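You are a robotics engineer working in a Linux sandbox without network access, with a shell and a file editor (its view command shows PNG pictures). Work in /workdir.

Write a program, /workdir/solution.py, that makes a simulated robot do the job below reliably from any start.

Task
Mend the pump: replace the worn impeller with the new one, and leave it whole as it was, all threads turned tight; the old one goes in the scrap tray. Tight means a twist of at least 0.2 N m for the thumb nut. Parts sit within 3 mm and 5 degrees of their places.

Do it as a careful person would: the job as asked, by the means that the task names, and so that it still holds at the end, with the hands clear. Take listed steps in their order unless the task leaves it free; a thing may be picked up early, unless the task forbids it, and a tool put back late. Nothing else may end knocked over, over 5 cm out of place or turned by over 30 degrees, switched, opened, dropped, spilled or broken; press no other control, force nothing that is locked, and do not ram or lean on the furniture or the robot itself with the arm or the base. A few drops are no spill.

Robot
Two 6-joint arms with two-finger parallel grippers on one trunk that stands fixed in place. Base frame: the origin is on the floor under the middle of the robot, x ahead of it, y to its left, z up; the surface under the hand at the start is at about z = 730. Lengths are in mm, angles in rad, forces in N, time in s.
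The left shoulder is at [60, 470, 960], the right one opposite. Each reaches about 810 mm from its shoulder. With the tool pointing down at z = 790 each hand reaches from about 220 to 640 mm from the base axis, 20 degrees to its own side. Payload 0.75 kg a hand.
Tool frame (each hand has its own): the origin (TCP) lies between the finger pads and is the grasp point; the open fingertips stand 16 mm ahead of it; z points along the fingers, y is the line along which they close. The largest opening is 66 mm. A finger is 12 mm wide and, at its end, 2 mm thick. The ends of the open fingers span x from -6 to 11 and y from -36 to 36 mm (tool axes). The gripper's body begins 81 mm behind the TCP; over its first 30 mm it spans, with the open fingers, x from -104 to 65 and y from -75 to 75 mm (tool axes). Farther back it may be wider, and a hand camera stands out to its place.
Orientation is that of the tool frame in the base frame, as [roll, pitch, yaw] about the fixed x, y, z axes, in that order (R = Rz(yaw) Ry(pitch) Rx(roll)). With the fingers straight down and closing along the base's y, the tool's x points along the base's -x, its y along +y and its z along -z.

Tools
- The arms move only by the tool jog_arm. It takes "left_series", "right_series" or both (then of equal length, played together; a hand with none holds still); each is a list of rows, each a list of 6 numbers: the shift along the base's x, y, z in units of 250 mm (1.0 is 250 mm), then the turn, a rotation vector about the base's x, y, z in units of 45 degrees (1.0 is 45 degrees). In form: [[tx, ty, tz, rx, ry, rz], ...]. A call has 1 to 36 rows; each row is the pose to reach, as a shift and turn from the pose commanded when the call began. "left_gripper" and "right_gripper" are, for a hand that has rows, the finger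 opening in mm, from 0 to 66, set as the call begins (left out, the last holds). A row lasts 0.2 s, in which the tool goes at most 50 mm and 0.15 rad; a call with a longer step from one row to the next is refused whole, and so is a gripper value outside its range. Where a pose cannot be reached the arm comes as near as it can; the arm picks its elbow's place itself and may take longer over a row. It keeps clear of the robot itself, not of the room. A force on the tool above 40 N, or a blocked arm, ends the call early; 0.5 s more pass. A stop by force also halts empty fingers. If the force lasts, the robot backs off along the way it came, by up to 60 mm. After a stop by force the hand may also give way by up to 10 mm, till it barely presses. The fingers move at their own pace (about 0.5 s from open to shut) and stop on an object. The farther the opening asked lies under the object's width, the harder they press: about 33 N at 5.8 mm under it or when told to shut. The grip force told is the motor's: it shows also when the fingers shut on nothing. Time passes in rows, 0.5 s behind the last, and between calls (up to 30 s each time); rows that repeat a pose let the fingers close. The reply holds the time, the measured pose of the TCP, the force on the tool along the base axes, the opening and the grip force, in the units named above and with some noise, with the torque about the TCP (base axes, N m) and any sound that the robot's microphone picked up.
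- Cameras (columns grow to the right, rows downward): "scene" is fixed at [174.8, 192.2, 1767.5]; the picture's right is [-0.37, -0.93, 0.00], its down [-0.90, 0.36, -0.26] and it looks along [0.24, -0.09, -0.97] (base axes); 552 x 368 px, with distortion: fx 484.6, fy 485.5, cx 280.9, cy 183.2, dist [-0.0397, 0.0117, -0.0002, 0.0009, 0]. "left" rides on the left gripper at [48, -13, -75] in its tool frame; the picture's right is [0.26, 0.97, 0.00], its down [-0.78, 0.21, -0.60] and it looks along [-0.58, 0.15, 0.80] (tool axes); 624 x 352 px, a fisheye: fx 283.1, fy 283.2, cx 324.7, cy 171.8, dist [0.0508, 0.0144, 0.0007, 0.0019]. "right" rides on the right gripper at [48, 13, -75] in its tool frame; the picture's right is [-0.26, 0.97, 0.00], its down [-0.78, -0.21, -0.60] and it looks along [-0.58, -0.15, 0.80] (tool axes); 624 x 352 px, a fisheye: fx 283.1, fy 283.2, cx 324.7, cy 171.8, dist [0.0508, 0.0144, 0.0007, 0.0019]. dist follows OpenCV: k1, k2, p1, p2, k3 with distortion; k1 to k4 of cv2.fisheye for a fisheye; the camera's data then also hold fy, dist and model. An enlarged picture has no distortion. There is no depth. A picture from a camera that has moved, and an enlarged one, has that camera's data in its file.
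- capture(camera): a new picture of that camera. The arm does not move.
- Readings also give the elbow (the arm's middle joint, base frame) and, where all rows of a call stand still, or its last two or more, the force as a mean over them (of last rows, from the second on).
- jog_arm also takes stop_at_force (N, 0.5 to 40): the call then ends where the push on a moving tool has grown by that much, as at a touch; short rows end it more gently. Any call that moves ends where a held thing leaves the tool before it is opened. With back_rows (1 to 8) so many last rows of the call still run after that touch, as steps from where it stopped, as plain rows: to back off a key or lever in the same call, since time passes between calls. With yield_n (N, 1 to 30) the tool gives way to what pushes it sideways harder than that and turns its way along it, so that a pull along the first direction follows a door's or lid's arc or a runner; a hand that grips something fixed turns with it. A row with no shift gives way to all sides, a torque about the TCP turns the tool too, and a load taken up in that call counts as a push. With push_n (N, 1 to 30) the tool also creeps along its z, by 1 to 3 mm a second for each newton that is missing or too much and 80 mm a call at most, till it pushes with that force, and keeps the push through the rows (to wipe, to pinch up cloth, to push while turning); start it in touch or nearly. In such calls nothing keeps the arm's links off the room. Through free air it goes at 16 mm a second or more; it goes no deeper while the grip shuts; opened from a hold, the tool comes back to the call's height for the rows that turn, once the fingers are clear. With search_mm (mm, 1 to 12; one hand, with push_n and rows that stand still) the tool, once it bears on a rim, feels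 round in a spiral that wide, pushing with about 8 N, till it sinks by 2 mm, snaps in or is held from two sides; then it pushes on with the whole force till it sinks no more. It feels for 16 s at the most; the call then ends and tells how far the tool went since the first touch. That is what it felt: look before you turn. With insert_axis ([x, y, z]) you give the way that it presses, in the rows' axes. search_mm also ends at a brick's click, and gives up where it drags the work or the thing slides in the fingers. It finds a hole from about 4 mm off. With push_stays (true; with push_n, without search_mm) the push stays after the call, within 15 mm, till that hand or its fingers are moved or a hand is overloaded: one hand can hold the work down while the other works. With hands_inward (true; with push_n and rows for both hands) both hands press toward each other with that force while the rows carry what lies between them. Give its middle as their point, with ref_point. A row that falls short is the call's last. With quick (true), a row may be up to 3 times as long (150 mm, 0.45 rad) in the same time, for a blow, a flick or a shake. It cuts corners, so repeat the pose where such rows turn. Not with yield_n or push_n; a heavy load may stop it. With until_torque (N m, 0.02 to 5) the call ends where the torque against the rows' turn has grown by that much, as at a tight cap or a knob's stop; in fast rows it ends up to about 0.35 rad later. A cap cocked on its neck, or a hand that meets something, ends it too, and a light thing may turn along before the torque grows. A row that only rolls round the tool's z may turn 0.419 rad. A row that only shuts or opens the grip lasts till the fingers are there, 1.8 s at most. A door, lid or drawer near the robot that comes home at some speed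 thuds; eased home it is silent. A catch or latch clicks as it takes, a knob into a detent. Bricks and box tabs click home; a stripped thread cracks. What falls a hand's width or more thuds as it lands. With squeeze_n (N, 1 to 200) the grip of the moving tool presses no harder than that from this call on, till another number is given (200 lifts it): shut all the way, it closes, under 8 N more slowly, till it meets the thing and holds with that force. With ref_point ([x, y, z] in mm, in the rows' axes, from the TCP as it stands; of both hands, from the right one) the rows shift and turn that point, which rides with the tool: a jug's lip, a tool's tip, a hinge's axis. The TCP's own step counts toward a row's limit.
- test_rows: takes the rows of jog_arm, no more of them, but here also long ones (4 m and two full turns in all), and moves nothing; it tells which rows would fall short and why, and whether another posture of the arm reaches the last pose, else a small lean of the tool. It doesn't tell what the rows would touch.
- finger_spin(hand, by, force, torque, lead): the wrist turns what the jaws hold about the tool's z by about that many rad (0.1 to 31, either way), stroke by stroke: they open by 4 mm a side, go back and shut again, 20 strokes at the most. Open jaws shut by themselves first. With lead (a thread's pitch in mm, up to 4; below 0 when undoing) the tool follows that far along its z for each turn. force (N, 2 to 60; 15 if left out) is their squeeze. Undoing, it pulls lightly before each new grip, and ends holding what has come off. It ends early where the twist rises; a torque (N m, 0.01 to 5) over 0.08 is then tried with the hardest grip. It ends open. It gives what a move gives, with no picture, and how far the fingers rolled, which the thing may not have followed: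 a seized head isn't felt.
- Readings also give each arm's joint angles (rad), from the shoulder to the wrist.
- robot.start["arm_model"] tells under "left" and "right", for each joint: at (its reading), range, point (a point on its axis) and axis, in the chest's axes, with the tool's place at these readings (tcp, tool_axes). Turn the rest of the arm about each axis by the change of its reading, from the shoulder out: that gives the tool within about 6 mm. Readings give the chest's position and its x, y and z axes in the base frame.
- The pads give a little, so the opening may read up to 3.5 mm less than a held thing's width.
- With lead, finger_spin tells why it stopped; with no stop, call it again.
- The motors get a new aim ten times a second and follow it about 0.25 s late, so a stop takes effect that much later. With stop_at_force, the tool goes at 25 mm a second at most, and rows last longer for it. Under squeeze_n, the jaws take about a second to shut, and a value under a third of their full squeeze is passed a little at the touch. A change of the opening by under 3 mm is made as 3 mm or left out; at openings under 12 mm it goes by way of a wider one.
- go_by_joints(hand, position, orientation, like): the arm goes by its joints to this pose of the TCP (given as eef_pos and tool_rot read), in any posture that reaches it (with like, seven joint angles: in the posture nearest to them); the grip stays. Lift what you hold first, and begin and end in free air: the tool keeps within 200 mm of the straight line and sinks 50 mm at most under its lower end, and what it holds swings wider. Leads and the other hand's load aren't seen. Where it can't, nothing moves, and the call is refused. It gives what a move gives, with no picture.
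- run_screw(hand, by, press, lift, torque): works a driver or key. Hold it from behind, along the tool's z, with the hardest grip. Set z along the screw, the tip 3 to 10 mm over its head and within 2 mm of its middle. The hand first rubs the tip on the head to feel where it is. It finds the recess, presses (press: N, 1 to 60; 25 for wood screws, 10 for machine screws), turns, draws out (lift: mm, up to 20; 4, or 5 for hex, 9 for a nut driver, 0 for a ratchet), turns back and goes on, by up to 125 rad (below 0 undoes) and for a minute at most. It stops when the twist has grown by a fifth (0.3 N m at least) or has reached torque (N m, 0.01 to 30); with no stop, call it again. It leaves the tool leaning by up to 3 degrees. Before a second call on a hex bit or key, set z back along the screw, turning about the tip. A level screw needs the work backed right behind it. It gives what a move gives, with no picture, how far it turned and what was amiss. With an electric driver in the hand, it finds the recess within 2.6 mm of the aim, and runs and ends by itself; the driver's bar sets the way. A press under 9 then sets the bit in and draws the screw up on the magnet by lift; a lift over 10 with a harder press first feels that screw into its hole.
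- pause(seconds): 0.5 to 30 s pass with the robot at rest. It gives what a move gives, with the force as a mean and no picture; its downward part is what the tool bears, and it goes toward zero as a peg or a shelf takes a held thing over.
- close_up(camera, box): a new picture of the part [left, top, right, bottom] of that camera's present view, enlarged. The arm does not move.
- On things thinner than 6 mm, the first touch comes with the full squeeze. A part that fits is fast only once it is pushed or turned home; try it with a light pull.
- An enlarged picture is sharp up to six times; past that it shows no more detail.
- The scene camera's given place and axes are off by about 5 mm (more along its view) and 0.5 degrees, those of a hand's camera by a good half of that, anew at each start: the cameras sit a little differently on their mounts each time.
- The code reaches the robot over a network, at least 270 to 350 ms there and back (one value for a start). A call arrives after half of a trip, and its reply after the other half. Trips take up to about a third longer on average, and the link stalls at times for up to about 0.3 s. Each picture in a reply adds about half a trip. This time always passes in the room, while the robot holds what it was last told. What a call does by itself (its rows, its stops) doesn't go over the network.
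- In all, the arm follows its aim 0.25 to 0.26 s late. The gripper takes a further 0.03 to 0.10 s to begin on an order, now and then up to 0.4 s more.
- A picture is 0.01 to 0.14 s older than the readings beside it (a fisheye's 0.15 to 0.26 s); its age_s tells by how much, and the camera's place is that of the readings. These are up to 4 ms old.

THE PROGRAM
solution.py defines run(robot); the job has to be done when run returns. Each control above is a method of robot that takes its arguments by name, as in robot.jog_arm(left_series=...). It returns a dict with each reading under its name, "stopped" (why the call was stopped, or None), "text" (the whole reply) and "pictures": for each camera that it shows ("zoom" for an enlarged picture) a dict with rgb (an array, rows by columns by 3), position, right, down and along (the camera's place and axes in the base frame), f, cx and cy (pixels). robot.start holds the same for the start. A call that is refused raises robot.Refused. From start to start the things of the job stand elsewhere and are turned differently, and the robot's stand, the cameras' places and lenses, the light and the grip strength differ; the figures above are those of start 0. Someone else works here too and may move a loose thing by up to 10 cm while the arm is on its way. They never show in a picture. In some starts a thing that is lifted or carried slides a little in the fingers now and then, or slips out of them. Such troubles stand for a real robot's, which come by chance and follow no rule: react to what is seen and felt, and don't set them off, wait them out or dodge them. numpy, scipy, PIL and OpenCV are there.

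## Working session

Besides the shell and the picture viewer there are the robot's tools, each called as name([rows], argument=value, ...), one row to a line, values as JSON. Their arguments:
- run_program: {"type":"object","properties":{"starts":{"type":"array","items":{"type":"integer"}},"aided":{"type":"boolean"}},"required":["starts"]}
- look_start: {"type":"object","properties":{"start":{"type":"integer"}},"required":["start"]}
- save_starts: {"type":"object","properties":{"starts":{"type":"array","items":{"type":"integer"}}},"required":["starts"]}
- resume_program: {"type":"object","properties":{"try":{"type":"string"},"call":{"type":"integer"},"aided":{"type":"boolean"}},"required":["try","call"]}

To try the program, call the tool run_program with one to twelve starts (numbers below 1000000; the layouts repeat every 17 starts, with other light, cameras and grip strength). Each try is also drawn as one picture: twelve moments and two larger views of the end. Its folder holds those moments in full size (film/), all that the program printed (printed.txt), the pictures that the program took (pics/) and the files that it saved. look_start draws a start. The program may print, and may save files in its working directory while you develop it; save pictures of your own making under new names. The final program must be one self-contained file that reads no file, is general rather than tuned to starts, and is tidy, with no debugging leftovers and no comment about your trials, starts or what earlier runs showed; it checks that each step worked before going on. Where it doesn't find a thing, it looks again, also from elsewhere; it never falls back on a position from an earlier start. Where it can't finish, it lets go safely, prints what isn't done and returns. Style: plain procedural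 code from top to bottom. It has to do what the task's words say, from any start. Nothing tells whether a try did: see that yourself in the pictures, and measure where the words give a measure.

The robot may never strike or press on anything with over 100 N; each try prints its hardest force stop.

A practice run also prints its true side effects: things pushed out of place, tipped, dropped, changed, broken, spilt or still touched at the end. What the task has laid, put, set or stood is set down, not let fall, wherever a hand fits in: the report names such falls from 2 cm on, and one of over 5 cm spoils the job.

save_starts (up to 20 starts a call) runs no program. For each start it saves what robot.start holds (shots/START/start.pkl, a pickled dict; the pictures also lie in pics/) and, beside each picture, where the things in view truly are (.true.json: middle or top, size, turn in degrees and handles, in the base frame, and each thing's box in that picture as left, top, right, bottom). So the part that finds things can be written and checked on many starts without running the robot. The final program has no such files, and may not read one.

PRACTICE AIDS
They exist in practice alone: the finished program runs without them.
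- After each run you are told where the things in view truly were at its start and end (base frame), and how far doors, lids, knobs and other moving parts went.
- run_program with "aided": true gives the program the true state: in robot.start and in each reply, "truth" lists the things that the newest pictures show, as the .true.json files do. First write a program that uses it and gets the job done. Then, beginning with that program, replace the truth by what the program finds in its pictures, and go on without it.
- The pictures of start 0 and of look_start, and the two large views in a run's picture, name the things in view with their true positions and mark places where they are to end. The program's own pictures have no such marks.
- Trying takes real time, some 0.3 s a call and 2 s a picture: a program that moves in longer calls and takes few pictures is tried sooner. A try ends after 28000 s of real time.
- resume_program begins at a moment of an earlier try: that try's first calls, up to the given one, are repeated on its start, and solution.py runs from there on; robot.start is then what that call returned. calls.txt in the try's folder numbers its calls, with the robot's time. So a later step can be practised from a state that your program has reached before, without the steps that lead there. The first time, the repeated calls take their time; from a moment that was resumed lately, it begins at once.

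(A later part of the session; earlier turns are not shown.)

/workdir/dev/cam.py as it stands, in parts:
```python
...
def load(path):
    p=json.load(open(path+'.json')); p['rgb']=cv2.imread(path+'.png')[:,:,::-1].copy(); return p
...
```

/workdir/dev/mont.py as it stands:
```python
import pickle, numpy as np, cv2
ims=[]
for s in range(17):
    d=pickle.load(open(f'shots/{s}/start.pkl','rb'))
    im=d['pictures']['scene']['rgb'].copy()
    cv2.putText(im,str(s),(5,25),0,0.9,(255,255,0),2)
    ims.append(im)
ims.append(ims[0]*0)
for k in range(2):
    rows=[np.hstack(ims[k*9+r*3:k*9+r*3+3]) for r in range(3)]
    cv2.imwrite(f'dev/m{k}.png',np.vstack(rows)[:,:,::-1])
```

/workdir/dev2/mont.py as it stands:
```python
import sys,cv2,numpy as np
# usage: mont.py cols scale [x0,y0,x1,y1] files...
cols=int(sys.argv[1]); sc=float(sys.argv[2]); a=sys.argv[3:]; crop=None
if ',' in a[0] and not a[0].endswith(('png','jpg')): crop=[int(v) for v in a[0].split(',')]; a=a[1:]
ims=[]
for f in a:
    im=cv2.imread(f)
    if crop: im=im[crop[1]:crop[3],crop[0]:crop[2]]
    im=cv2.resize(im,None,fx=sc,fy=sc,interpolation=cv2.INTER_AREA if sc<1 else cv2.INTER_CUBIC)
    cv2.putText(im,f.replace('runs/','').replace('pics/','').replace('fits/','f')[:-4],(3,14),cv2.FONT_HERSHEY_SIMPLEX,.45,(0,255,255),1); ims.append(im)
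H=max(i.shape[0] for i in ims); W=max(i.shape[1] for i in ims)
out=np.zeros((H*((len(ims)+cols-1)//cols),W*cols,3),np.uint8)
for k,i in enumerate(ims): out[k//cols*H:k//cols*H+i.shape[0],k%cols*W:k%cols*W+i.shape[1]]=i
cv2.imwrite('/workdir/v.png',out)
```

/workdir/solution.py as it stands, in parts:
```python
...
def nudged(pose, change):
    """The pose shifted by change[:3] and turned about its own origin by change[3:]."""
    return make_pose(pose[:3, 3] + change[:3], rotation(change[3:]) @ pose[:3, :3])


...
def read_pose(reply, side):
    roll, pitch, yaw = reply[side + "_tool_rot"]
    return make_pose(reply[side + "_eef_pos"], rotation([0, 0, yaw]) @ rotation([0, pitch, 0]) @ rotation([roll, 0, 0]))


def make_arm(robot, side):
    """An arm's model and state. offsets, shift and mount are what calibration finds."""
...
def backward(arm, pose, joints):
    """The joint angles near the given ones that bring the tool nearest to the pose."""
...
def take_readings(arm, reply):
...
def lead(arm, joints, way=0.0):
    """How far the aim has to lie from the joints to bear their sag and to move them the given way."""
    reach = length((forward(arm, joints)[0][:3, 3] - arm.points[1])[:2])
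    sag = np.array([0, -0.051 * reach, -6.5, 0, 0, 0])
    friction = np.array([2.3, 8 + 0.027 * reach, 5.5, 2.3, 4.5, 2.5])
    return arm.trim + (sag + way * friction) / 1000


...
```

```bash
cd /workdir; for s in 2 0; do sed 's/  */ /g' runs/012_start$s/dev.txt | grep -v -E 'move left|fit' | cut -c1-190 | (if [ $s = 0 ]; then grep -v -E 'back|undo'; else cat; fi); done
```

```text
[12 27s] calib [ 1.23 0.26 -0.49 -4.97 1.73 -4.32] [-0.44 3.53 -1.74] [-2.68 0.73 5.87 -0.3 -0.1 -0.07]
[12 27s] CHECKPOINT cal call 12
[17 39s] settle 1 miss [ 0.24 -0.45 -1.04 -0.16 -0.29 -0.02]
[18 42s] back pos [-1.51 2.28 20.21] j6 -2.85 F [-4.9 3.7 -2.2] T [-0.08 -0.12 0. ] w 31.8 0.0
[19 46s] undo0 pos [-2.3 2.01 23.55] j6 2.83 F [-8.9 7.5 -0.1] T [ 0.06 -0.07 -0.04] w 24.8 33.2
[20 50s] back pos [-0.94 1.37 18.08] j6 -2.84 F [ 8.9 -7.5 0. ] T [ 0.03 0.09 -0.01] w 31.8 0.1
[21 55s] undo1 pos [-1.31 0.58 24.25] j6 2.84 F [ 8.1 -5.1 5.3] T [ 0.12 0.12 -0.06] w 24.8 13.8
[22 55s] TRUTH [('thumb nut', [529.0, 197.0, 858.0], [26.0, 26.0, 16.0], -90.0, 0), ('thumb nut', [528.0, 65.0, 860.0], [26.0, 26.0, 16.0], -136.0, 0)]
[23 59s] back pos [-1.21 1.28 21.61] j6 -2.84 F [ 5.2 -4.9 0.2] T [0.07 0.04 0.03] w 31.8 0.0
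[24 64s] undo2 pos [-1.32 0.57 24.01] j6 2.84 F [ 3.4 -3.6 1.5] T [ 0.02 0. -0.02] w 24.8 14.3
[25 68s] back pos [-1. 1.56 20.75] j6 -2.84 F [ 8.6 -7. 1.2] T [0.13 0.05 0.01] w 31.8 0.0
[26 72s] undo3 pos [-1.91 1.3 26. ] j6 2.84 F [-9.6 8. -7.6] T [-0.09 0.04 -0.03] w 24.8 13.4
[27 72s] TRUTH [('thumb nut', [529.0, 197.0, 858.0], [26.0, 26.0, 16.0], -90.0, 0), ('thumb nut', [528.0, 65.0, 862.0], [26.0, 26.0, 16.0], 164.0, 0)]
[28 77s] back pos [-1.42 1.49 23.46] j6 -2.85 F [-4.2 3.6 -1.6] T [ 0.02 -0.03 0.02] w 31.8 0.0
[29 82s] undo4 pos [-1.51 1.17 26.71] j6 2.84 F [-2.2 1.1 2.4] T [ 0. 0. -0.04] w 24.8 13.2
[30 86s] back pos [-0.61 1.08 26.17] j6 -2.84 F [-2.3 3.2 -1.4] T [ 0. -0.08 0.01] w 31.8 0.1
[31 90s] undo5 pos [-1.31 0.89 27.61] j6 2.84 F [ 2.6 -2. 8.3] T [ 0. 0.2 -0.06] w 24.8 13.2
[32 90s] TRUTH [('thumb nut', [529.0, 197.0, 858.0], [26.0, 26.0, 16.0], -90.0, 0), ('thumb nut', [528.0, 65.0, 863.0], [26.0, 26.0, 16.0], 104.0, 0)]
[33 96s] back pos [-1.22 2.05 17.03] j6 -2.85 F [ 8. -6.2 1.1] T [0.03 0.05 0.04] w 31.8 0.0
[34 100s] undo6 pos [-1.52 1.47 22.62] j6 2.84 F [ 3.3 -3. 1.7] T [ 0.08 0.08 -0.02] w 24.8 13.3
[35 104s] back pos [-0.51 1.86 24.88] j6 -2.84 F [-4.4 3.9 -1.4] T [-0.01 -0.12 -0.01] w 31.8 0.0
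[36 108s] undo7 pos [ 1.35 1.71 30.27] j6 2.83 F [ 7.6 -5.7 7.5] T [ 0.1 0.07 -0.06] w 24.4 12.8
[37 108s] TRUTH [('thumb nut', [529.0, 197.0, 858.0], [26.0, 26.0, 16.0], -90.0, 0), ('thumb nut', [531.0, 66.0, 870.0], [26.0, 26.0, 16.0], 42.0, 3)]
[42 117s] settle 4 miss [-0.79 0.34 -9.43 0.22 0.43 -0.17]
[43 119s] grip pos [-0.5 -1.14 37.91] j6 0.08 F [ 2. -2.9 2.2] T [0.11 0.07 0.03] w 0.0 25.5
[44 121s] lift pos [526.84 73.02 917.28] j6 0.08 F [-6.4 5.3 -0.5] T [-0.07 -0.04 -0.01] w 0.0 25.0
[46 123s] TRUTH [('thumb nut', [529.0, 197.0, 858.0], [26.0, 26.0, 16.0], -90.0, 0), ('thumb nut', [528.0, 65.0, 864.0], [26.0, 26.0, 16.0], 92.0, 0)]
[50 133s] down pos [ 0.55 -0.96 -0.92] j6 0.52 F [ 0.8 -0.6 -1.2] T [ 0.02 0.01 -0.04] w 0.0 25.8
[53 137s] TRUTH [('thumb nut', [529.0, 197.0, 858.0], [26.0, 26.0, 16.0], -90.0, 0), ('thumb nut', [528.0, 65.0, 864.0], [26.0, 26.0, 16.0], 92.0, 0)]
[55 140s] CHECKPOINT nut-70 call 55
[59 147s] settle 0 miss [-0.25 0.06 -0.66 -0.06 -0.07 -0.17]
[60 150s] back pos [ 1.11 -0.34 19.84] j6 -2.84 F [ 5.6 -3.2 0.4] T [ 0.07 0.1 -0.01] w 31.8 0.1
[61 155s] undo0 pos [ 0.55 -1.52 20.8 ] j6 2.83 F [ 4.8 -2.1 3.3] T [ 0. 0.07 -0.03] w 24.1 32.9
[62 159s] back pos [ 1.22 0.36 20.66] j6 -2.83 F [ 3.2 -1.3 -0.3] T [-0.04 -0.06 -0.01] w 32.2 0.2
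[63 163s] undo1 pos [-0.01 -1.2 21.56] j6 2.83 F [ 5.2 -2.9 5. ] T [ 0.08 0.17 -0.02] w 24.4 13.0
[64 163s] TRUTH [('thumb nut', [529.0, 197.0, 860.0], [26.0, 26.0, 16.0], -159.0, 0), ('thumb nut', [528.0, 65.0, 864.0], [26.0, 26.0, 16.0], 92.0, 0)]
[65 168s] back pos [ 0.84 -0.85 22.35] j6 -2.83 F [ 6.4 -3.4 0.3] T [0.05 0.12 0. ] w 31.4 0.1
[66 172s] undo2 pos [ 0.55 -1.81 22.49] j6 2.84 F [ 4.5 -4.3 3.7] T [ 0.04 0.13 -0.01] w 24.8 13.0
[67 176s] back pos [ 0.85 -0.46 20.58] j6 -2.84 F [ 2.1 -1.7 -1.7] T [ 0. -0.06 0.02] w 31.8 0.0
[68 181s] undo3 pos [ 0.86 -1.8 22.31] j6 2.84 F [ 7.9 -4.1 4.4] T [ 0.06 0.08 -0.05] w 24.8 12.8
[69 181s] TRUTH [('thumb nut', [529.0, 197.0, 862.0], [26.0, 26.0, 16.0], 136.0, 0), ('thumb nut', [528.0, 65.0, 864.0], [26.0, 26.0, 16.0], 92.0, 0)]
[70 186s] back pos [ 0.63 0.25 19.37] j6 -2.83 F [ 1.2 -0.8 -1. ] T [-0.01 -0.15 0.01] w 31.8 0.1
[71 190s] undo4 pos [-0.25 -0.69 21. ] j6 2.83 F [ 0.5 -1.9 2.8] T [ 0.01 0.03 -0.05] w 25.2 16.1
[72 194s] back pos [ 0.52 -1.26 20.42] j6 -2.84 F [ 4.4 -2.6 -0.4] T [ 0.06 0.07 -0.02] w 32.2 0.1
[73 198s] undo5 pos [-0.04 -1.31 21.5 ] j6 2.83 F [ 6. -3.8 3.7] T [-0.02 0.14 -0.01] w 25.2 16.3
[74 198s] TRUTH [('thumb nut', [528.0, 197.0, 863.0], [26.0, 26.0, 16.0], 67.0, 0), ('thumb nut', [528.0, 65.0, 864.0], [26.0, 26.0, 16.0], 92.0, 0)]
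[75 203s] back pos [ 1.03 -0.87 21.54] j6 -2.84 F [ 6.3 -4.4 -0.3] T [0.08 0.07 0.01] w 32.2 0.0
[76 208s] undo6 pos [ 1.13 -1.83 22.86] j6 2.84 F [ 4.3 -3.1 3.3] T [ 0. 0.01 -0.04] w 24.8 11.6
[77 212s] back pos [ 0.43 -0.55 20.34] j6 -2.84 F [ 3. -3. -1.2] T [ 0.03 0. -0.02] w 31.8 0.1
[78 216s] undo7 pos [-0.13 -1.54 20.52] j6 2.84 F [ 4.1 -2.9 -2.1] T [-0.02 0.08 -0.02] w 24.4 13.7
[79 216s] TRUTH [('thumb nut', [528.0, 197.0, 864.0], [26.0, 26.0, 16.0], -7.0, 0), ('thumb nut', [528.0, 65.0, 864.0], [26.0, 26.0, 16.0], 92.0, 0)]
[84 225s] settle 4 miss [-0.47 0.01 -0.66 -0.06 -0.03 -0.01]
[85 227s] grip pos [ 0.06 -0.9 23.23] j6 0.07 F [ 0.9 -0.3 -0.5] T [-0.08 -0.05 -0.04] w 24.8 33.0
[86 228s] lift pos [526.47 206.69 888.22] j6 0.08 F [ 1. 0.8 -0.5] T [-0.09 -0.09 0.03] w 24.8 32.9
[88 231s] TRUTH [('thumb nut', [528.0, 198.0, 915.0], [26.0, 26.0, 16.0], -7.0, 0), ('thumb nut', [528.0, 65.0, 864.0], [26.0, 26.0, 16.0], 92.0, 0)]
[92 239s] down pos [-0.36 0.77 -0.19] j6 0.39 F [-2.5 0.7 0.7] T [-0.02 -0.03 -0.02] w 24.8 32.7
[95 242s] TRUTH [('thumb nut', [530.0, 312.0, 750.0], [26.0, 26.0, 16.0], 22.0, 0), ('thumb nut', [528.0, 65.0, 864.0], [26.0, 26.0, 16.0], 92.0, 0)]
[97 246s] CHECKPOINT nut0 call 97
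[101 253s] settle 1 miss [-0.21 -0.24 -0.92 -0.06 -0.27 0.03]
[102 255s] grip pos [526.64 140.96 878.09] j6 0.69 F [ 5.6 -2.5 1.9] T [ 0.16 0.14 -0.02] w 52.9 33.3
[103 257s] lift pos [526.55 140. 888.67] j6 0.69 F [-0.2 -0.5 -0.9] T [ 0.03 -0.08 0.03] w 52.9 33.2
[105 259s] TRUTH []
[109 269s] down pos [-0.15 -0.24 -0.29] j6 0.18 F [ 0.4 -0.4 -0.7] T [-0.01 -0.12 -0.01] w 52.9 33.1
[112 273s] TRUTH []
[114 276s] CHECKPOINT strainer call 114
[116 279s] TRUTH [('new impeller', [617.0, -195.0, 753.0], [80.0, 80.0, 22.0], 136.0, 0), ('pump cover', [528.0, 131.0, 852.0], [156.0, 112.0, 24.0], -90.0, 0), ('inlet strainer', [461.0, 42
[119 284s] TRUTH [('new impeller', [617.0, -195.0, 753.0], [80.0, 80.0, 22.0], 136.0, 0), ('pump cover', [528.0, 131.0, 852.0], [156.0, 112.0, 24.0], -90.0, 0), ('inlet strainer', [461.0, 42
[11 25s] calib [ 0.01 -0.16 0.19 -0.12 0.51 -2.13] [8.67 1.94 0.2 ] [ 0.33 -0.41 -1.63 -0.14 -0.12 0. ]
[11 25s] CHECKPOINT cal call 11
[15 34s] settle 0 miss [-0.3 -0.29 0.95 -0.01 0.05 0.22]
[20 50s] TRUTH [('thumb nut', [429.0, 296.0, 858.0], [26.0, 26.0, 16.0], -90.0, 0), ('thumb nut', [429.0, 164.0, 860.0], [26.0, 26.0, 16.0], -160.0, 0)]
[25 68s] TRUTH [('thumb nut', [429.0, 296.0, 858.0], [26.0, 26.0, 16.0], -90.0, 0), ('thumb nut', [429.0, 164.0, 862.0], [26.0, 26.0, 16.0], 132.0, 0)]
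[30 86s] TRUTH [('thumb nut', [429.0, 296.0, 858.0], [26.0, 26.0, 16.0], -90.0, 0), ('thumb nut', [429.0, 164.0, 863.0], [26.0, 26.0, 16.0], 64.0, 0)]
[35 104s] TRUTH [('thumb nut', [429.0, 296.0, 858.0], [26.0, 26.0, 16.0], -90.0, 0), ('thumb nut', [429.0, 164.0, 864.0], [26.0, 26.0, 16.0], -5.0, 0)]
[38 110s] settle 2 miss [-0.4 0.4 -0.45 -0.05 0.01 -0.18]
[39 112s] grip pos [ 0.4 -0.4 23.05] j6 0.04 F [ 2.1 -1.8 0.7] T [0.02 0.05 0.03] w 24.8 33.2
[40 114s] lift pos [435.78 166.06 888.61] j6 0.04 F [ 0. -0.7 -1.6] T [ 0.06 0.03 -0.02] w 24.8 33.4
[42 116s] TRUTH [('thumb nut', [429.0, 296.0, 858.0], [26.0, 26.0, 16.0], -90.0, 0), ('thumb nut', [428.0, 165.0, 915.0], [26.0, 26.0, 16.0], -6.0, 0)]
[46 126s] down pos [-0.19 0.39 -0.45] j6 0.23 F [-2.8 0.4 -0.1] T [ 0.05 0.09 -0.01] w 24.8 32.8
[49 130s] TRUTH [('thumb nut', [429.0, 296.0, 858.0], [26.0, 26.0, 16.0], -90.0, 0), ('thumb nut', [359.0, 410.0, 750.0], [26.0, 26.0, 16.0], 34.0, 0)]
[51 133s] CHECKPOINT nut-70 call 51
[56 142s] settle 1 miss [-0.02 0.59 -0.07 -0.09 0.2 -0.06]
[61 158s] TRUTH [('thumb nut', [429.0, 296.0, 860.0], [26.0, 26.0, 16.0], -157.0, 0), ('thumb nut', [359.0, 410.0, 750.0], [26.0, 26.0, 16.0], 34.0, 0)]
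[66 176s] TRUTH [('thumb nut', [429.0, 296.0, 862.0], [26.0, 26.0, 16.0], 134.0, 0), ('thumb nut', [359.0, 410.0, 750.0], [26.0, 26.0, 16.0], 34.0, 0)]
[71 194s] TRUTH [('thumb nut', [429.0, 296.0, 863.0], [26.0, 26.0, 16.0], 62.0, 0), ('thumb nut', [359.0, 410.0, 750.0], [26.0, 26.0, 16.0], 34.0, 0)]
[76 212s] TRUTH [('thumb nut', [430.0, 296.0, 865.0], [26.0, 26.0, 16.0], -6.0, 1), ('thumb nut', [359.0, 410.0, 750.0], [26.0, 26.0, 16.0], 34.0, 0)]
[81 222s] settle 4 miss [-0.32 0.39 -1.28 -0.18 -0.32 -0.01]
[82 223s] grip pos [ 0.22 -0.49 23.68] j6 0.04 F [ 2.9 -1.3 2.6] T [0.03 0.16 0. ] w 24.4 32.8
[83 225s] lift pos [434.34 298.9 889.67] j6 0.04 F [ 0.3 0.3 -2.5] T [ 0.02 0.06 -0.02] w 24.4 33.0
[85 228s] TRUTH [('thumb nut', [428.0, 297.0, 917.0], [26.0, 26.0, 16.0], -6.0, 1), ('thumb nut', [359.0, 410.0, 750.0], [26.0, 26.0, 16.0], 34.0, 0)]
[89 236s] down pos [ 0.78 -1.16 -0.24] j6 0.20 F [ 2. -1.1 5. ] T [-0.01 0.15 0.01] w 24.4 32.9
[92 240s] TRUTH [('thumb nut', [430.0, 409.0, 750.0], [26.0, 26.0, 16.0], 19.0, 0), ('thumb nut', [359.0, 410.0, 750.0], [26.0, 26.0, 16.0], 34.0, 0)]
[94 243s] CHECKPOINT nut0 call 94
[101 256s] settle 4 miss [-0.59 0.33 -0.19 -0.07 -0.27 -0.01]
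[102 257s] grip pos [436.2 231.46 877.33] j6 0.61 F [-0.8 -0.9 0.2] T [-0.01 -0.08 0.01] w 52.8 33.1
[103 259s] lift pos [436.1 232.07 888.43] j6 0.61 F [ 1.5 -1.7 -0.2] T [0.07 0. 0. ] w 52.8 32.9
[105 262s] TRUTH []
[109 272s] down pos [1.54 0.45 0.78] j6 -0.13 F [ 1.9 -0.4 -0.3] T [ 0. 0.18 -0.02] w 52.8 33.7
[112 276s] TRUTH []
[114 280s] CHECKPOINT strainer call 114
[116 283s] TRUTH [('new impeller', [466.0, 67.0, 753.0], [80.0, 80.0, 22.0], -152.0, 0), ('pump cover', [429.0, 229.0, 852.0], [156.0, 112.0, 24.0], -90.0, 0), ('inlet strainer', [362.0, 520
[119 287s] TRUTH [('new impeller', [466.0, 67.0, 753.0], [80.0, 80.0, 22.0], -152.0, 0), ('pump cover', [429.0, 229.0, 852.0], [156.0, 112.0, 24.0], -90.0, 0), ('inlet strainer', [362.0, 520
```

```bash
cd /workdir; cat > dev2/t4.py <<'EOF'
import sys,pickle; sys.path.insert(0,'/workdir')
from solution import *
run=sys.argv[1]; s=int(run.split('start')[1])
L=pickle.load(open(f'/workdir/runs/{run}/log.pkl','rb'))
st=pickle.load(open(f'/workdir/shots/{s%17}/start.pkl','rb'))
arm=make_arm(Record(start=st),'left')
for l in L:
    if l['name']=='go_by_joints' and l['kw']['hand']=='left':
        cmd=read_pose({'left_eef_pos':l['kw']['position'],'left_tool_rot':l['kw']['orientation']},'left'); take_readings(arm,l['r'])
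    if l['name']=='jog_arm' and 'left_series' in l['kw']:
        rows=np.array(l['kw']['left_series'])*([250]*3+[np.pi/4]*3); q0=arm.joints; take_readings(arm,l['r']); q1=arm.joints
        A=[backward(arm,nudged(cmd,r),q1) for r in rows[-2:]]; cmd=nudged(cmd,rows[-1])
        sag=lead(arm,q1)
        f=lambda v:' '.join('%6.1f'%x for x in v*1e3)
        if int(sys.argv[2])<=l['n']<=int(sys.argv[3]):
            print(l['n'],len(rows),'q3 %.3f'%q1[2],'moved',f((q1-q0)[:5]),'| lead',f((A[0]-q1-sag)[:5]),'| end',f((A[1]-q1-sag)[:5]),arm.force)
EOF
cd /tmp; python3 /workdir/dev2/t4.py 012_start2 15 45; cd /workdir; ls runs/012_start0/pics | grep zoom.png; grep -E '^\[(116|119)' runs/012_start0/dev.txt | head -3;  python3 dev2/mont.py 3 1 runs/012_start0/pics/{043,050,106,113,117,120}_zoom.png
```

```text
15 6 q3 0.459 moved   -0.4  101.3  -68.9   -0.9   27.3 | lead   -2.8   21.4  -10.6    2.6    9.3 | end   -0.2   -3.3   -5.1   -0.1    4.8 [ 8.2 -6.7  1. ]
16 4 q3 0.521 moved   -1.7   -6.2   62.2    2.8  -53.9 | lead   -1.2  -32.2    2.8    0.0   -1.0 | end    1.1   -7.5   -2.7   -2.3    3.5 [ 7.8 -7.3  2.7]
17 3 q3 0.501 moved    0.2   -0.2  -20.4   -0.4   18.6 | lead    3.3   -1.1   -3.5   -4.5    0.8 | end    1.0   -1.1    2.0   -2.2   -3.7 [-3.1  2.5 -1.3]
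18 10 q3 0.517 moved   -0.0   -2.7   15.9   -3.4  -11.1 | lead    0.9   -0.0  -10.7    0.8    4.4 | end    0.9    0.1  -10.8    1.0    4.4 [-4.9  3.7 -2.2]
19 17 q3 0.510 moved   -0.1   -2.1   -7.1    4.2    9.7 | lead    0.4    3.8   -7.1   -0.9   -3.0 | end    0.6    2.7   -4.8   -1.8   -4.7 [-8.9  7.5 -0.1]
20 16 q3 0.511 moved    0.2    8.6    1.6   -3.0  -12.5 | lead    1.1   -6.8   -4.6   -1.4    6.8 | end    0.8   -6.9   -4.2   -0.3    6.4 [ 8.9 -7.5  0. ]
21 17 q3 0.498 moved    1.2   -3.6  -13.3    0.9   12.9 | lead   -1.0   -1.5    5.5    1.3   -4.0 | end   -0.8   -2.8    8.0    0.4   -5.8 [ 8.1 -5.1  5.3]
23 16 q3 0.505 moved   -0.1    0.8    7.0   -3.1   -4.9 | lead    0.1   -4.5    2.6    0.6   -1.8 | end   -0.3   -4.7    3.1    1.8   -2.4 [ 5.2 -4.9  0.2]
24 17 q3 0.505 moved   -0.4   -3.9   -0.1    4.8   -0.2 | lead   -0.6    1.1   -0.5   -0.1    0.5 | end   -0.3   -0.3    2.2   -1.2   -1.5 [ 3.4 -3.6  1.5]
25 16 q3 0.515 moved    0.8    0.2   10.4   -7.6   -7.8 | lead   -0.2   -1.2   -6.8    3.3    5.6 | end   -0.6   -1.6   -6.0    4.6    4.8 [ 8.6 -7.   1.2]
26 17 q3 0.505 moved   -1.5   -3.7  -10.2    9.0   13.7 | lead    0.1    4.2    0.2   -1.3   -6.1 | end    0.4    2.7    3.1   -2.5   -8.2 [-9.6  8.  -7.6]
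28 16 q3 0.503 moved    0.1    5.1   -1.7   -3.1   -1.7 | lead    1.2   -3.0    5.9   -2.8   -7.1 | end    0.8   -3.5    7.0   -1.4   -8.0 [-4.2  3.6 -1.6]
29 17 q3 0.515 moved    0.1  -11.3   11.8    1.4   -7.2 | lead   -0.2    9.9   -9.1    0.5    2.2 | end    0.1    8.4   -5.9   -0.7   -0.1 [-2.2  1.1  2.4]
30 16 q3 0.496 moved    0.4   10.4  -18.8   -4.1    9.6 | lead    0.7   -2.6   13.8   -0.3  -10.1 | end    0.3   -3.2   15.0    1.2  -11.2 [-2.3  3.2 -1.4]
31 17 q3 0.495 moved   -0.3   -1.6   -1.7    4.4    4.2 | lead   -0.3    0.7   12.3    0.5  -12.3 | end    0.0   -1.0   15.6   -0.9  -14.7 [ 2.6 -2.   8.3]
33 16 q3 0.528 moved    0.1    0.9   33.1   -5.3  -28.3 | lead    1.1   -2.3  -16.8    0.5   13.3 | end    0.6   -3.0  -15.3    2.1   12.0 [ 8.  -6.2  1.1]
34 17 q3 0.516 moved   -0.7   -3.6  -11.3    5.8   11.6 | lead    0.2    3.0   -8.7    0.2    3.7 | end    0.6    1.2   -5.1   -1.2    1.1 [ 3.3 -3.   1.7]
35 16 q3 0.512 moved   -0.1   -1.2   -5.0   -4.9    2.7 | lead    1.9    2.0    0.3   -0.6   -1.7 | end    1.4    1.3    2.0    1.1   -3.1 [-4.4  3.9 -1.4]
36 17 q3 0.515 moved   -2.7  -10.3    3.5    3.0   -6.9 | lead    2.9   14.2   -6.3    2.3    7.2 | end    3.3   12.2   -2.5    0.7    4.4 [ 7.6 -5.7  7.5]
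38 9 q3 0.473 moved    3.2   11.3  -42.3   -5.2   33.8 | lead    0.5   17.5    6.5    5.2   -4.5 | end    1.0   17.7    6.1    3.3   -4.1 [ 2.3 -1.5  2.7]
39 3 q3 0.463 moved    0.4   -4.4   -9.6    3.6   11.8 | lead    3.1   15.2   15.2    1.8  -11.4 | end    0.8   15.4    9.2   -0.5   -6.7 [-10.3   7.4  -0.5]
40 3 q3 0.474 moved    0.6    2.6   11.3   -1.3   -8.6 | lead    0.2    7.7   14.1    3.3   -9.1 | end    0.1    8.0    8.1    1.0   -4.4 [ 2.8 -1.5  0.8]
41 3 q3 0.473 moved    0.1   -0.7   -1.2    0.3    2.1 | lead   -2.2   11.2   10.9    3.5   -9.3 | end    0.1   11.4    4.9    1.2   -4.5 [-6.6  6.1 -1.9]
42 3 q3 0.468 moved   -0.2    2.1   -5.2    0.0    3.1 | lead   -2.1    8.2   18.5    4.0  -14.1 | end    0.2    8.5   12.5    1.7   -9.4 [-8.9  6.5 -1.8]
43 3 q3 0.468 moved    1.1  -10.0    0.3    3.9   -1.8 | lead   -0.9   18.5   12.2   -2.2   -7.6 | end   -0.9   18.5   12.2   -2.2   -7.6 [ 2.  -2.9  2.2]
44 6 q3 0.320 moved   -0.6   36.1 -148.2    0.9  104.6 | lead    1.1   30.6   18.9   -1.0  -13.8 | end    1.1    5.0   26.0   -1.0  -19.1 [-6.4  5.3 -0.5]
45 8 q3 0.358 moved    0.4  -55.0   38.0   -5.0   48.0 | lead    3.1    1.1   13.8   -0.7  -10.3 | end    0.6  -17.3    7.1    1.6   -8.6 [-2.2  0.9 -1.2]
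001_zoom.png
059_zoom.png
067_zoom.png
113_zoom.png
121_zoom.png
135_zoom.png
143_zoom.png
148_zoom.png
151_zoom.png
[116 283s]    TRUTH [('new impeller', [466.0, 67.0, 753.0], [80.0, 80.0, 22.0], -152.0, 0), ('pump cover', [429.0, 229.0, 852.0], [156.0, 112.0, 24.0], -90.0, 0), ('inlet strainer', [362.0, 520.0, 759.0], [156.0, 54.0, 34.0], -90.0, 0), ('hub cap', [429.0, 229.0, 849.0], [18.0, 18.0, 14.0], -90.0, 0), ('thumb nut', [430.0, 409.0, 750.0], [26.0, 26.0, 16.0], 19.0, 0), ('thumb nut', [359.0, 410.0, 750.0], [26.0, 26.0, 16.0], 34.0, 0), ('worn impeller', [429.0, 229.0, 831.0], [80.0, 80.0, 22.0], -90.0, 0), ('coolant pump', [436.0, 229.0, 802.0], [160.0, 146.0, 120.0], -90.0, 0), ('pump board', [409.0, 230.0, 742.0], [800.0, 320.0, 24.0], -90.0, 0), ('scrap tray', [339.0, -40.0, 754.0], [130.0, 120.0, 25.0], -90.0, 0), ('leaflet', [736.0, 255.0, 863.0], [420.0, 193.0, 265.0], -80.0, 0)]
[119 287s]    TRUTH [('new impeller', [466.0, 67.0, 753.0], [80.0, 80.0, 22.0], -152.0, 0), ('pump cover', [429.0, 229.0, 852.0], [156.0, 112.0, 24.0], -90.0, 0), ('inlet strainer', [362.0, 520.0, 759.0], [156.0, 54.0, 34.0], -90.0, 0), ('hub cap', [429.0, 229.0, 849.0], [18.0, 18.0, 14.0], -90.0, 0), ('thumb nut', [430.0, 409.0, 750.0], [26.0, 26.0, 16.0], 19.0, 0), ('thumb nut', [359.0, 410.0, 750.0], [26.0, 26.0, 16.0], 34.0, 0), ('worn impeller', [429.0, 229.0, 831.0], [80.0, 80.0, 22.0], -90.0, 0), ('coolant pump', [436.0, 229.0, 802.0], [160.0, 146.0, 120.0], -90.0, 0), ('pump board', [409.0, 230.0, 742.0], [800.0, 320.0, 24.0], -90.0, 0), ('scrap tray', [339.0, -40.0, 754.0], [130.0, 120.0, 25.0], -90.0, 0), ('leaflet', [736.0, 255.0, 863.0], [420.0, 193.0, 265.0], -80.0, 0)][ WARN:0@0.008] global loadsave.cpp:275 findDecoder imread_('runs/012_start0/pics/043_zoom.png'):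 can't open/read file: check file path/integrity
Traceback (most recent call last):
  File "/workdir/dev2/mont.py", line 9, in <module>
    im=cv2.resize(im,None,fx=sc,fy=sc,interpolation=cv2.INTER_AREA if sc<1 else cv2.INTER_CUBIC)
cv2.error: OpenCV(4.12.0) /io/opencv/modules/imgproc/src/resize.cpp:4208: error: (-215:Assertion failed) !ssize.empty() in function 'resize'
```

View /workdir/v.png

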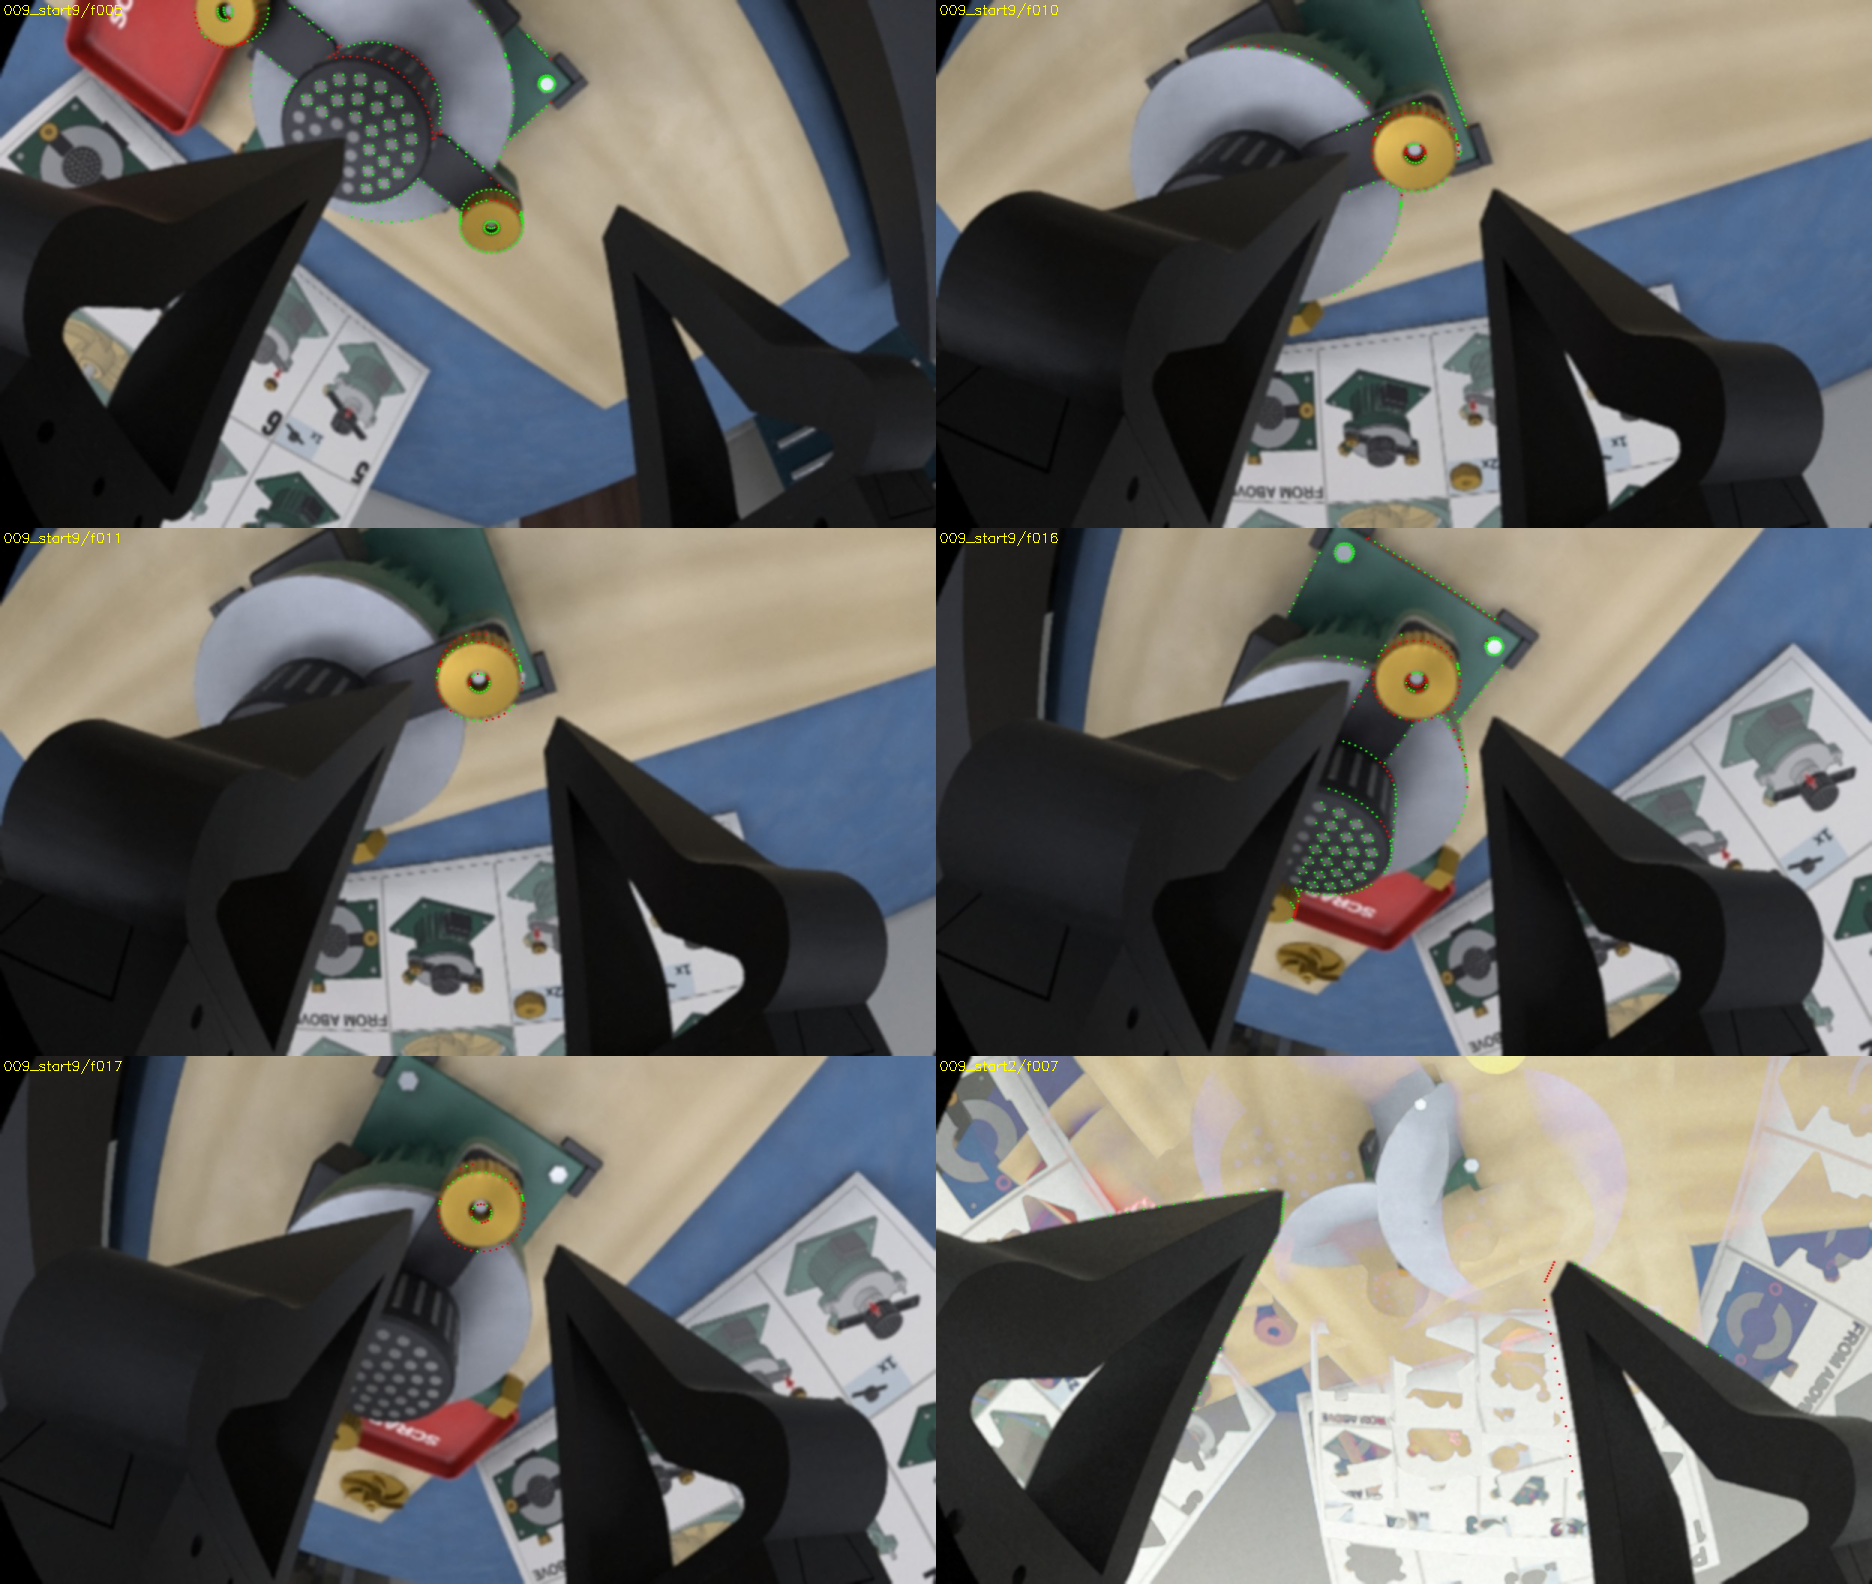

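```bash
cd /workdir && ls src dev2 runs | head -100 && wc -l src/*.py dev2/*.py && python3 dev2/mont.py 3 1 runs/012_start0/pics/{059,067,135,143,148,151}_zoom.png; ls runs/012_start0/pics | tail -40
```

```text
dev2:
mk.sh
mont.py
t1.py
t2.py
t3.py
t4.py
wrap.py
x1.py
x2.py
x3.py
x4.py

runs:
002_start0
003_start0
004_start0
005_start0
006_start0
007_start16
007_start2
007_start4
007_start9
008_start1
008_start2
008_start20
008_start30
009_start0
009_start2
009_start4
009_start9
010_start0
010_start4
010_start9
011_start0
011_start4
012_start0
012_start2

src:
p1_geometry.py
p2_solids.py
p3_things.py
p4_vision.py
p5_arms.py
p6_looking.py
   79 src/p1_geometry.py
   88 src/p2_solids.py
  103 src/p3_things.py
  159 src/p4_vision.py
  202 src/p5_arms.py
  111 src/p6_looking.py
   14 dev2/mont.py
    8 dev2/t1.py
   16 dev2/t2.py
   21 dev2/t3.py
   16 dev2/t4.py
   94 dev2/wrap.py
   21 dev2/x1.py
   25 dev2/x2.py
   32 dev2/x3.py
   55 dev2/x4.py
 1044 total
066_left.json
066_left.png
067_zoom.json
067_zoom.png
071_left.json
071_left.png
082_left.json
082_left.png
089_left.json
089_left.png
095_left.json
095_left.png
101_left.json
101_left.png
112_left.json
112_left.png
113_zoom.json
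113_zoom.png
120_left.json
120_left.png
121_zoom.json
121_zoom.png
124_left.json
124_left.png
134_left.json
134_left.png
135_zoom.json
135_zoom.png
142_left.json
142_left.png
143_zoom.json
143_zoom.png
147_left.json
147_left.png
148_zoom.json
148_zoom.png
150_left.json
150_left.png
151_zoom.json
151_zoom.png
```

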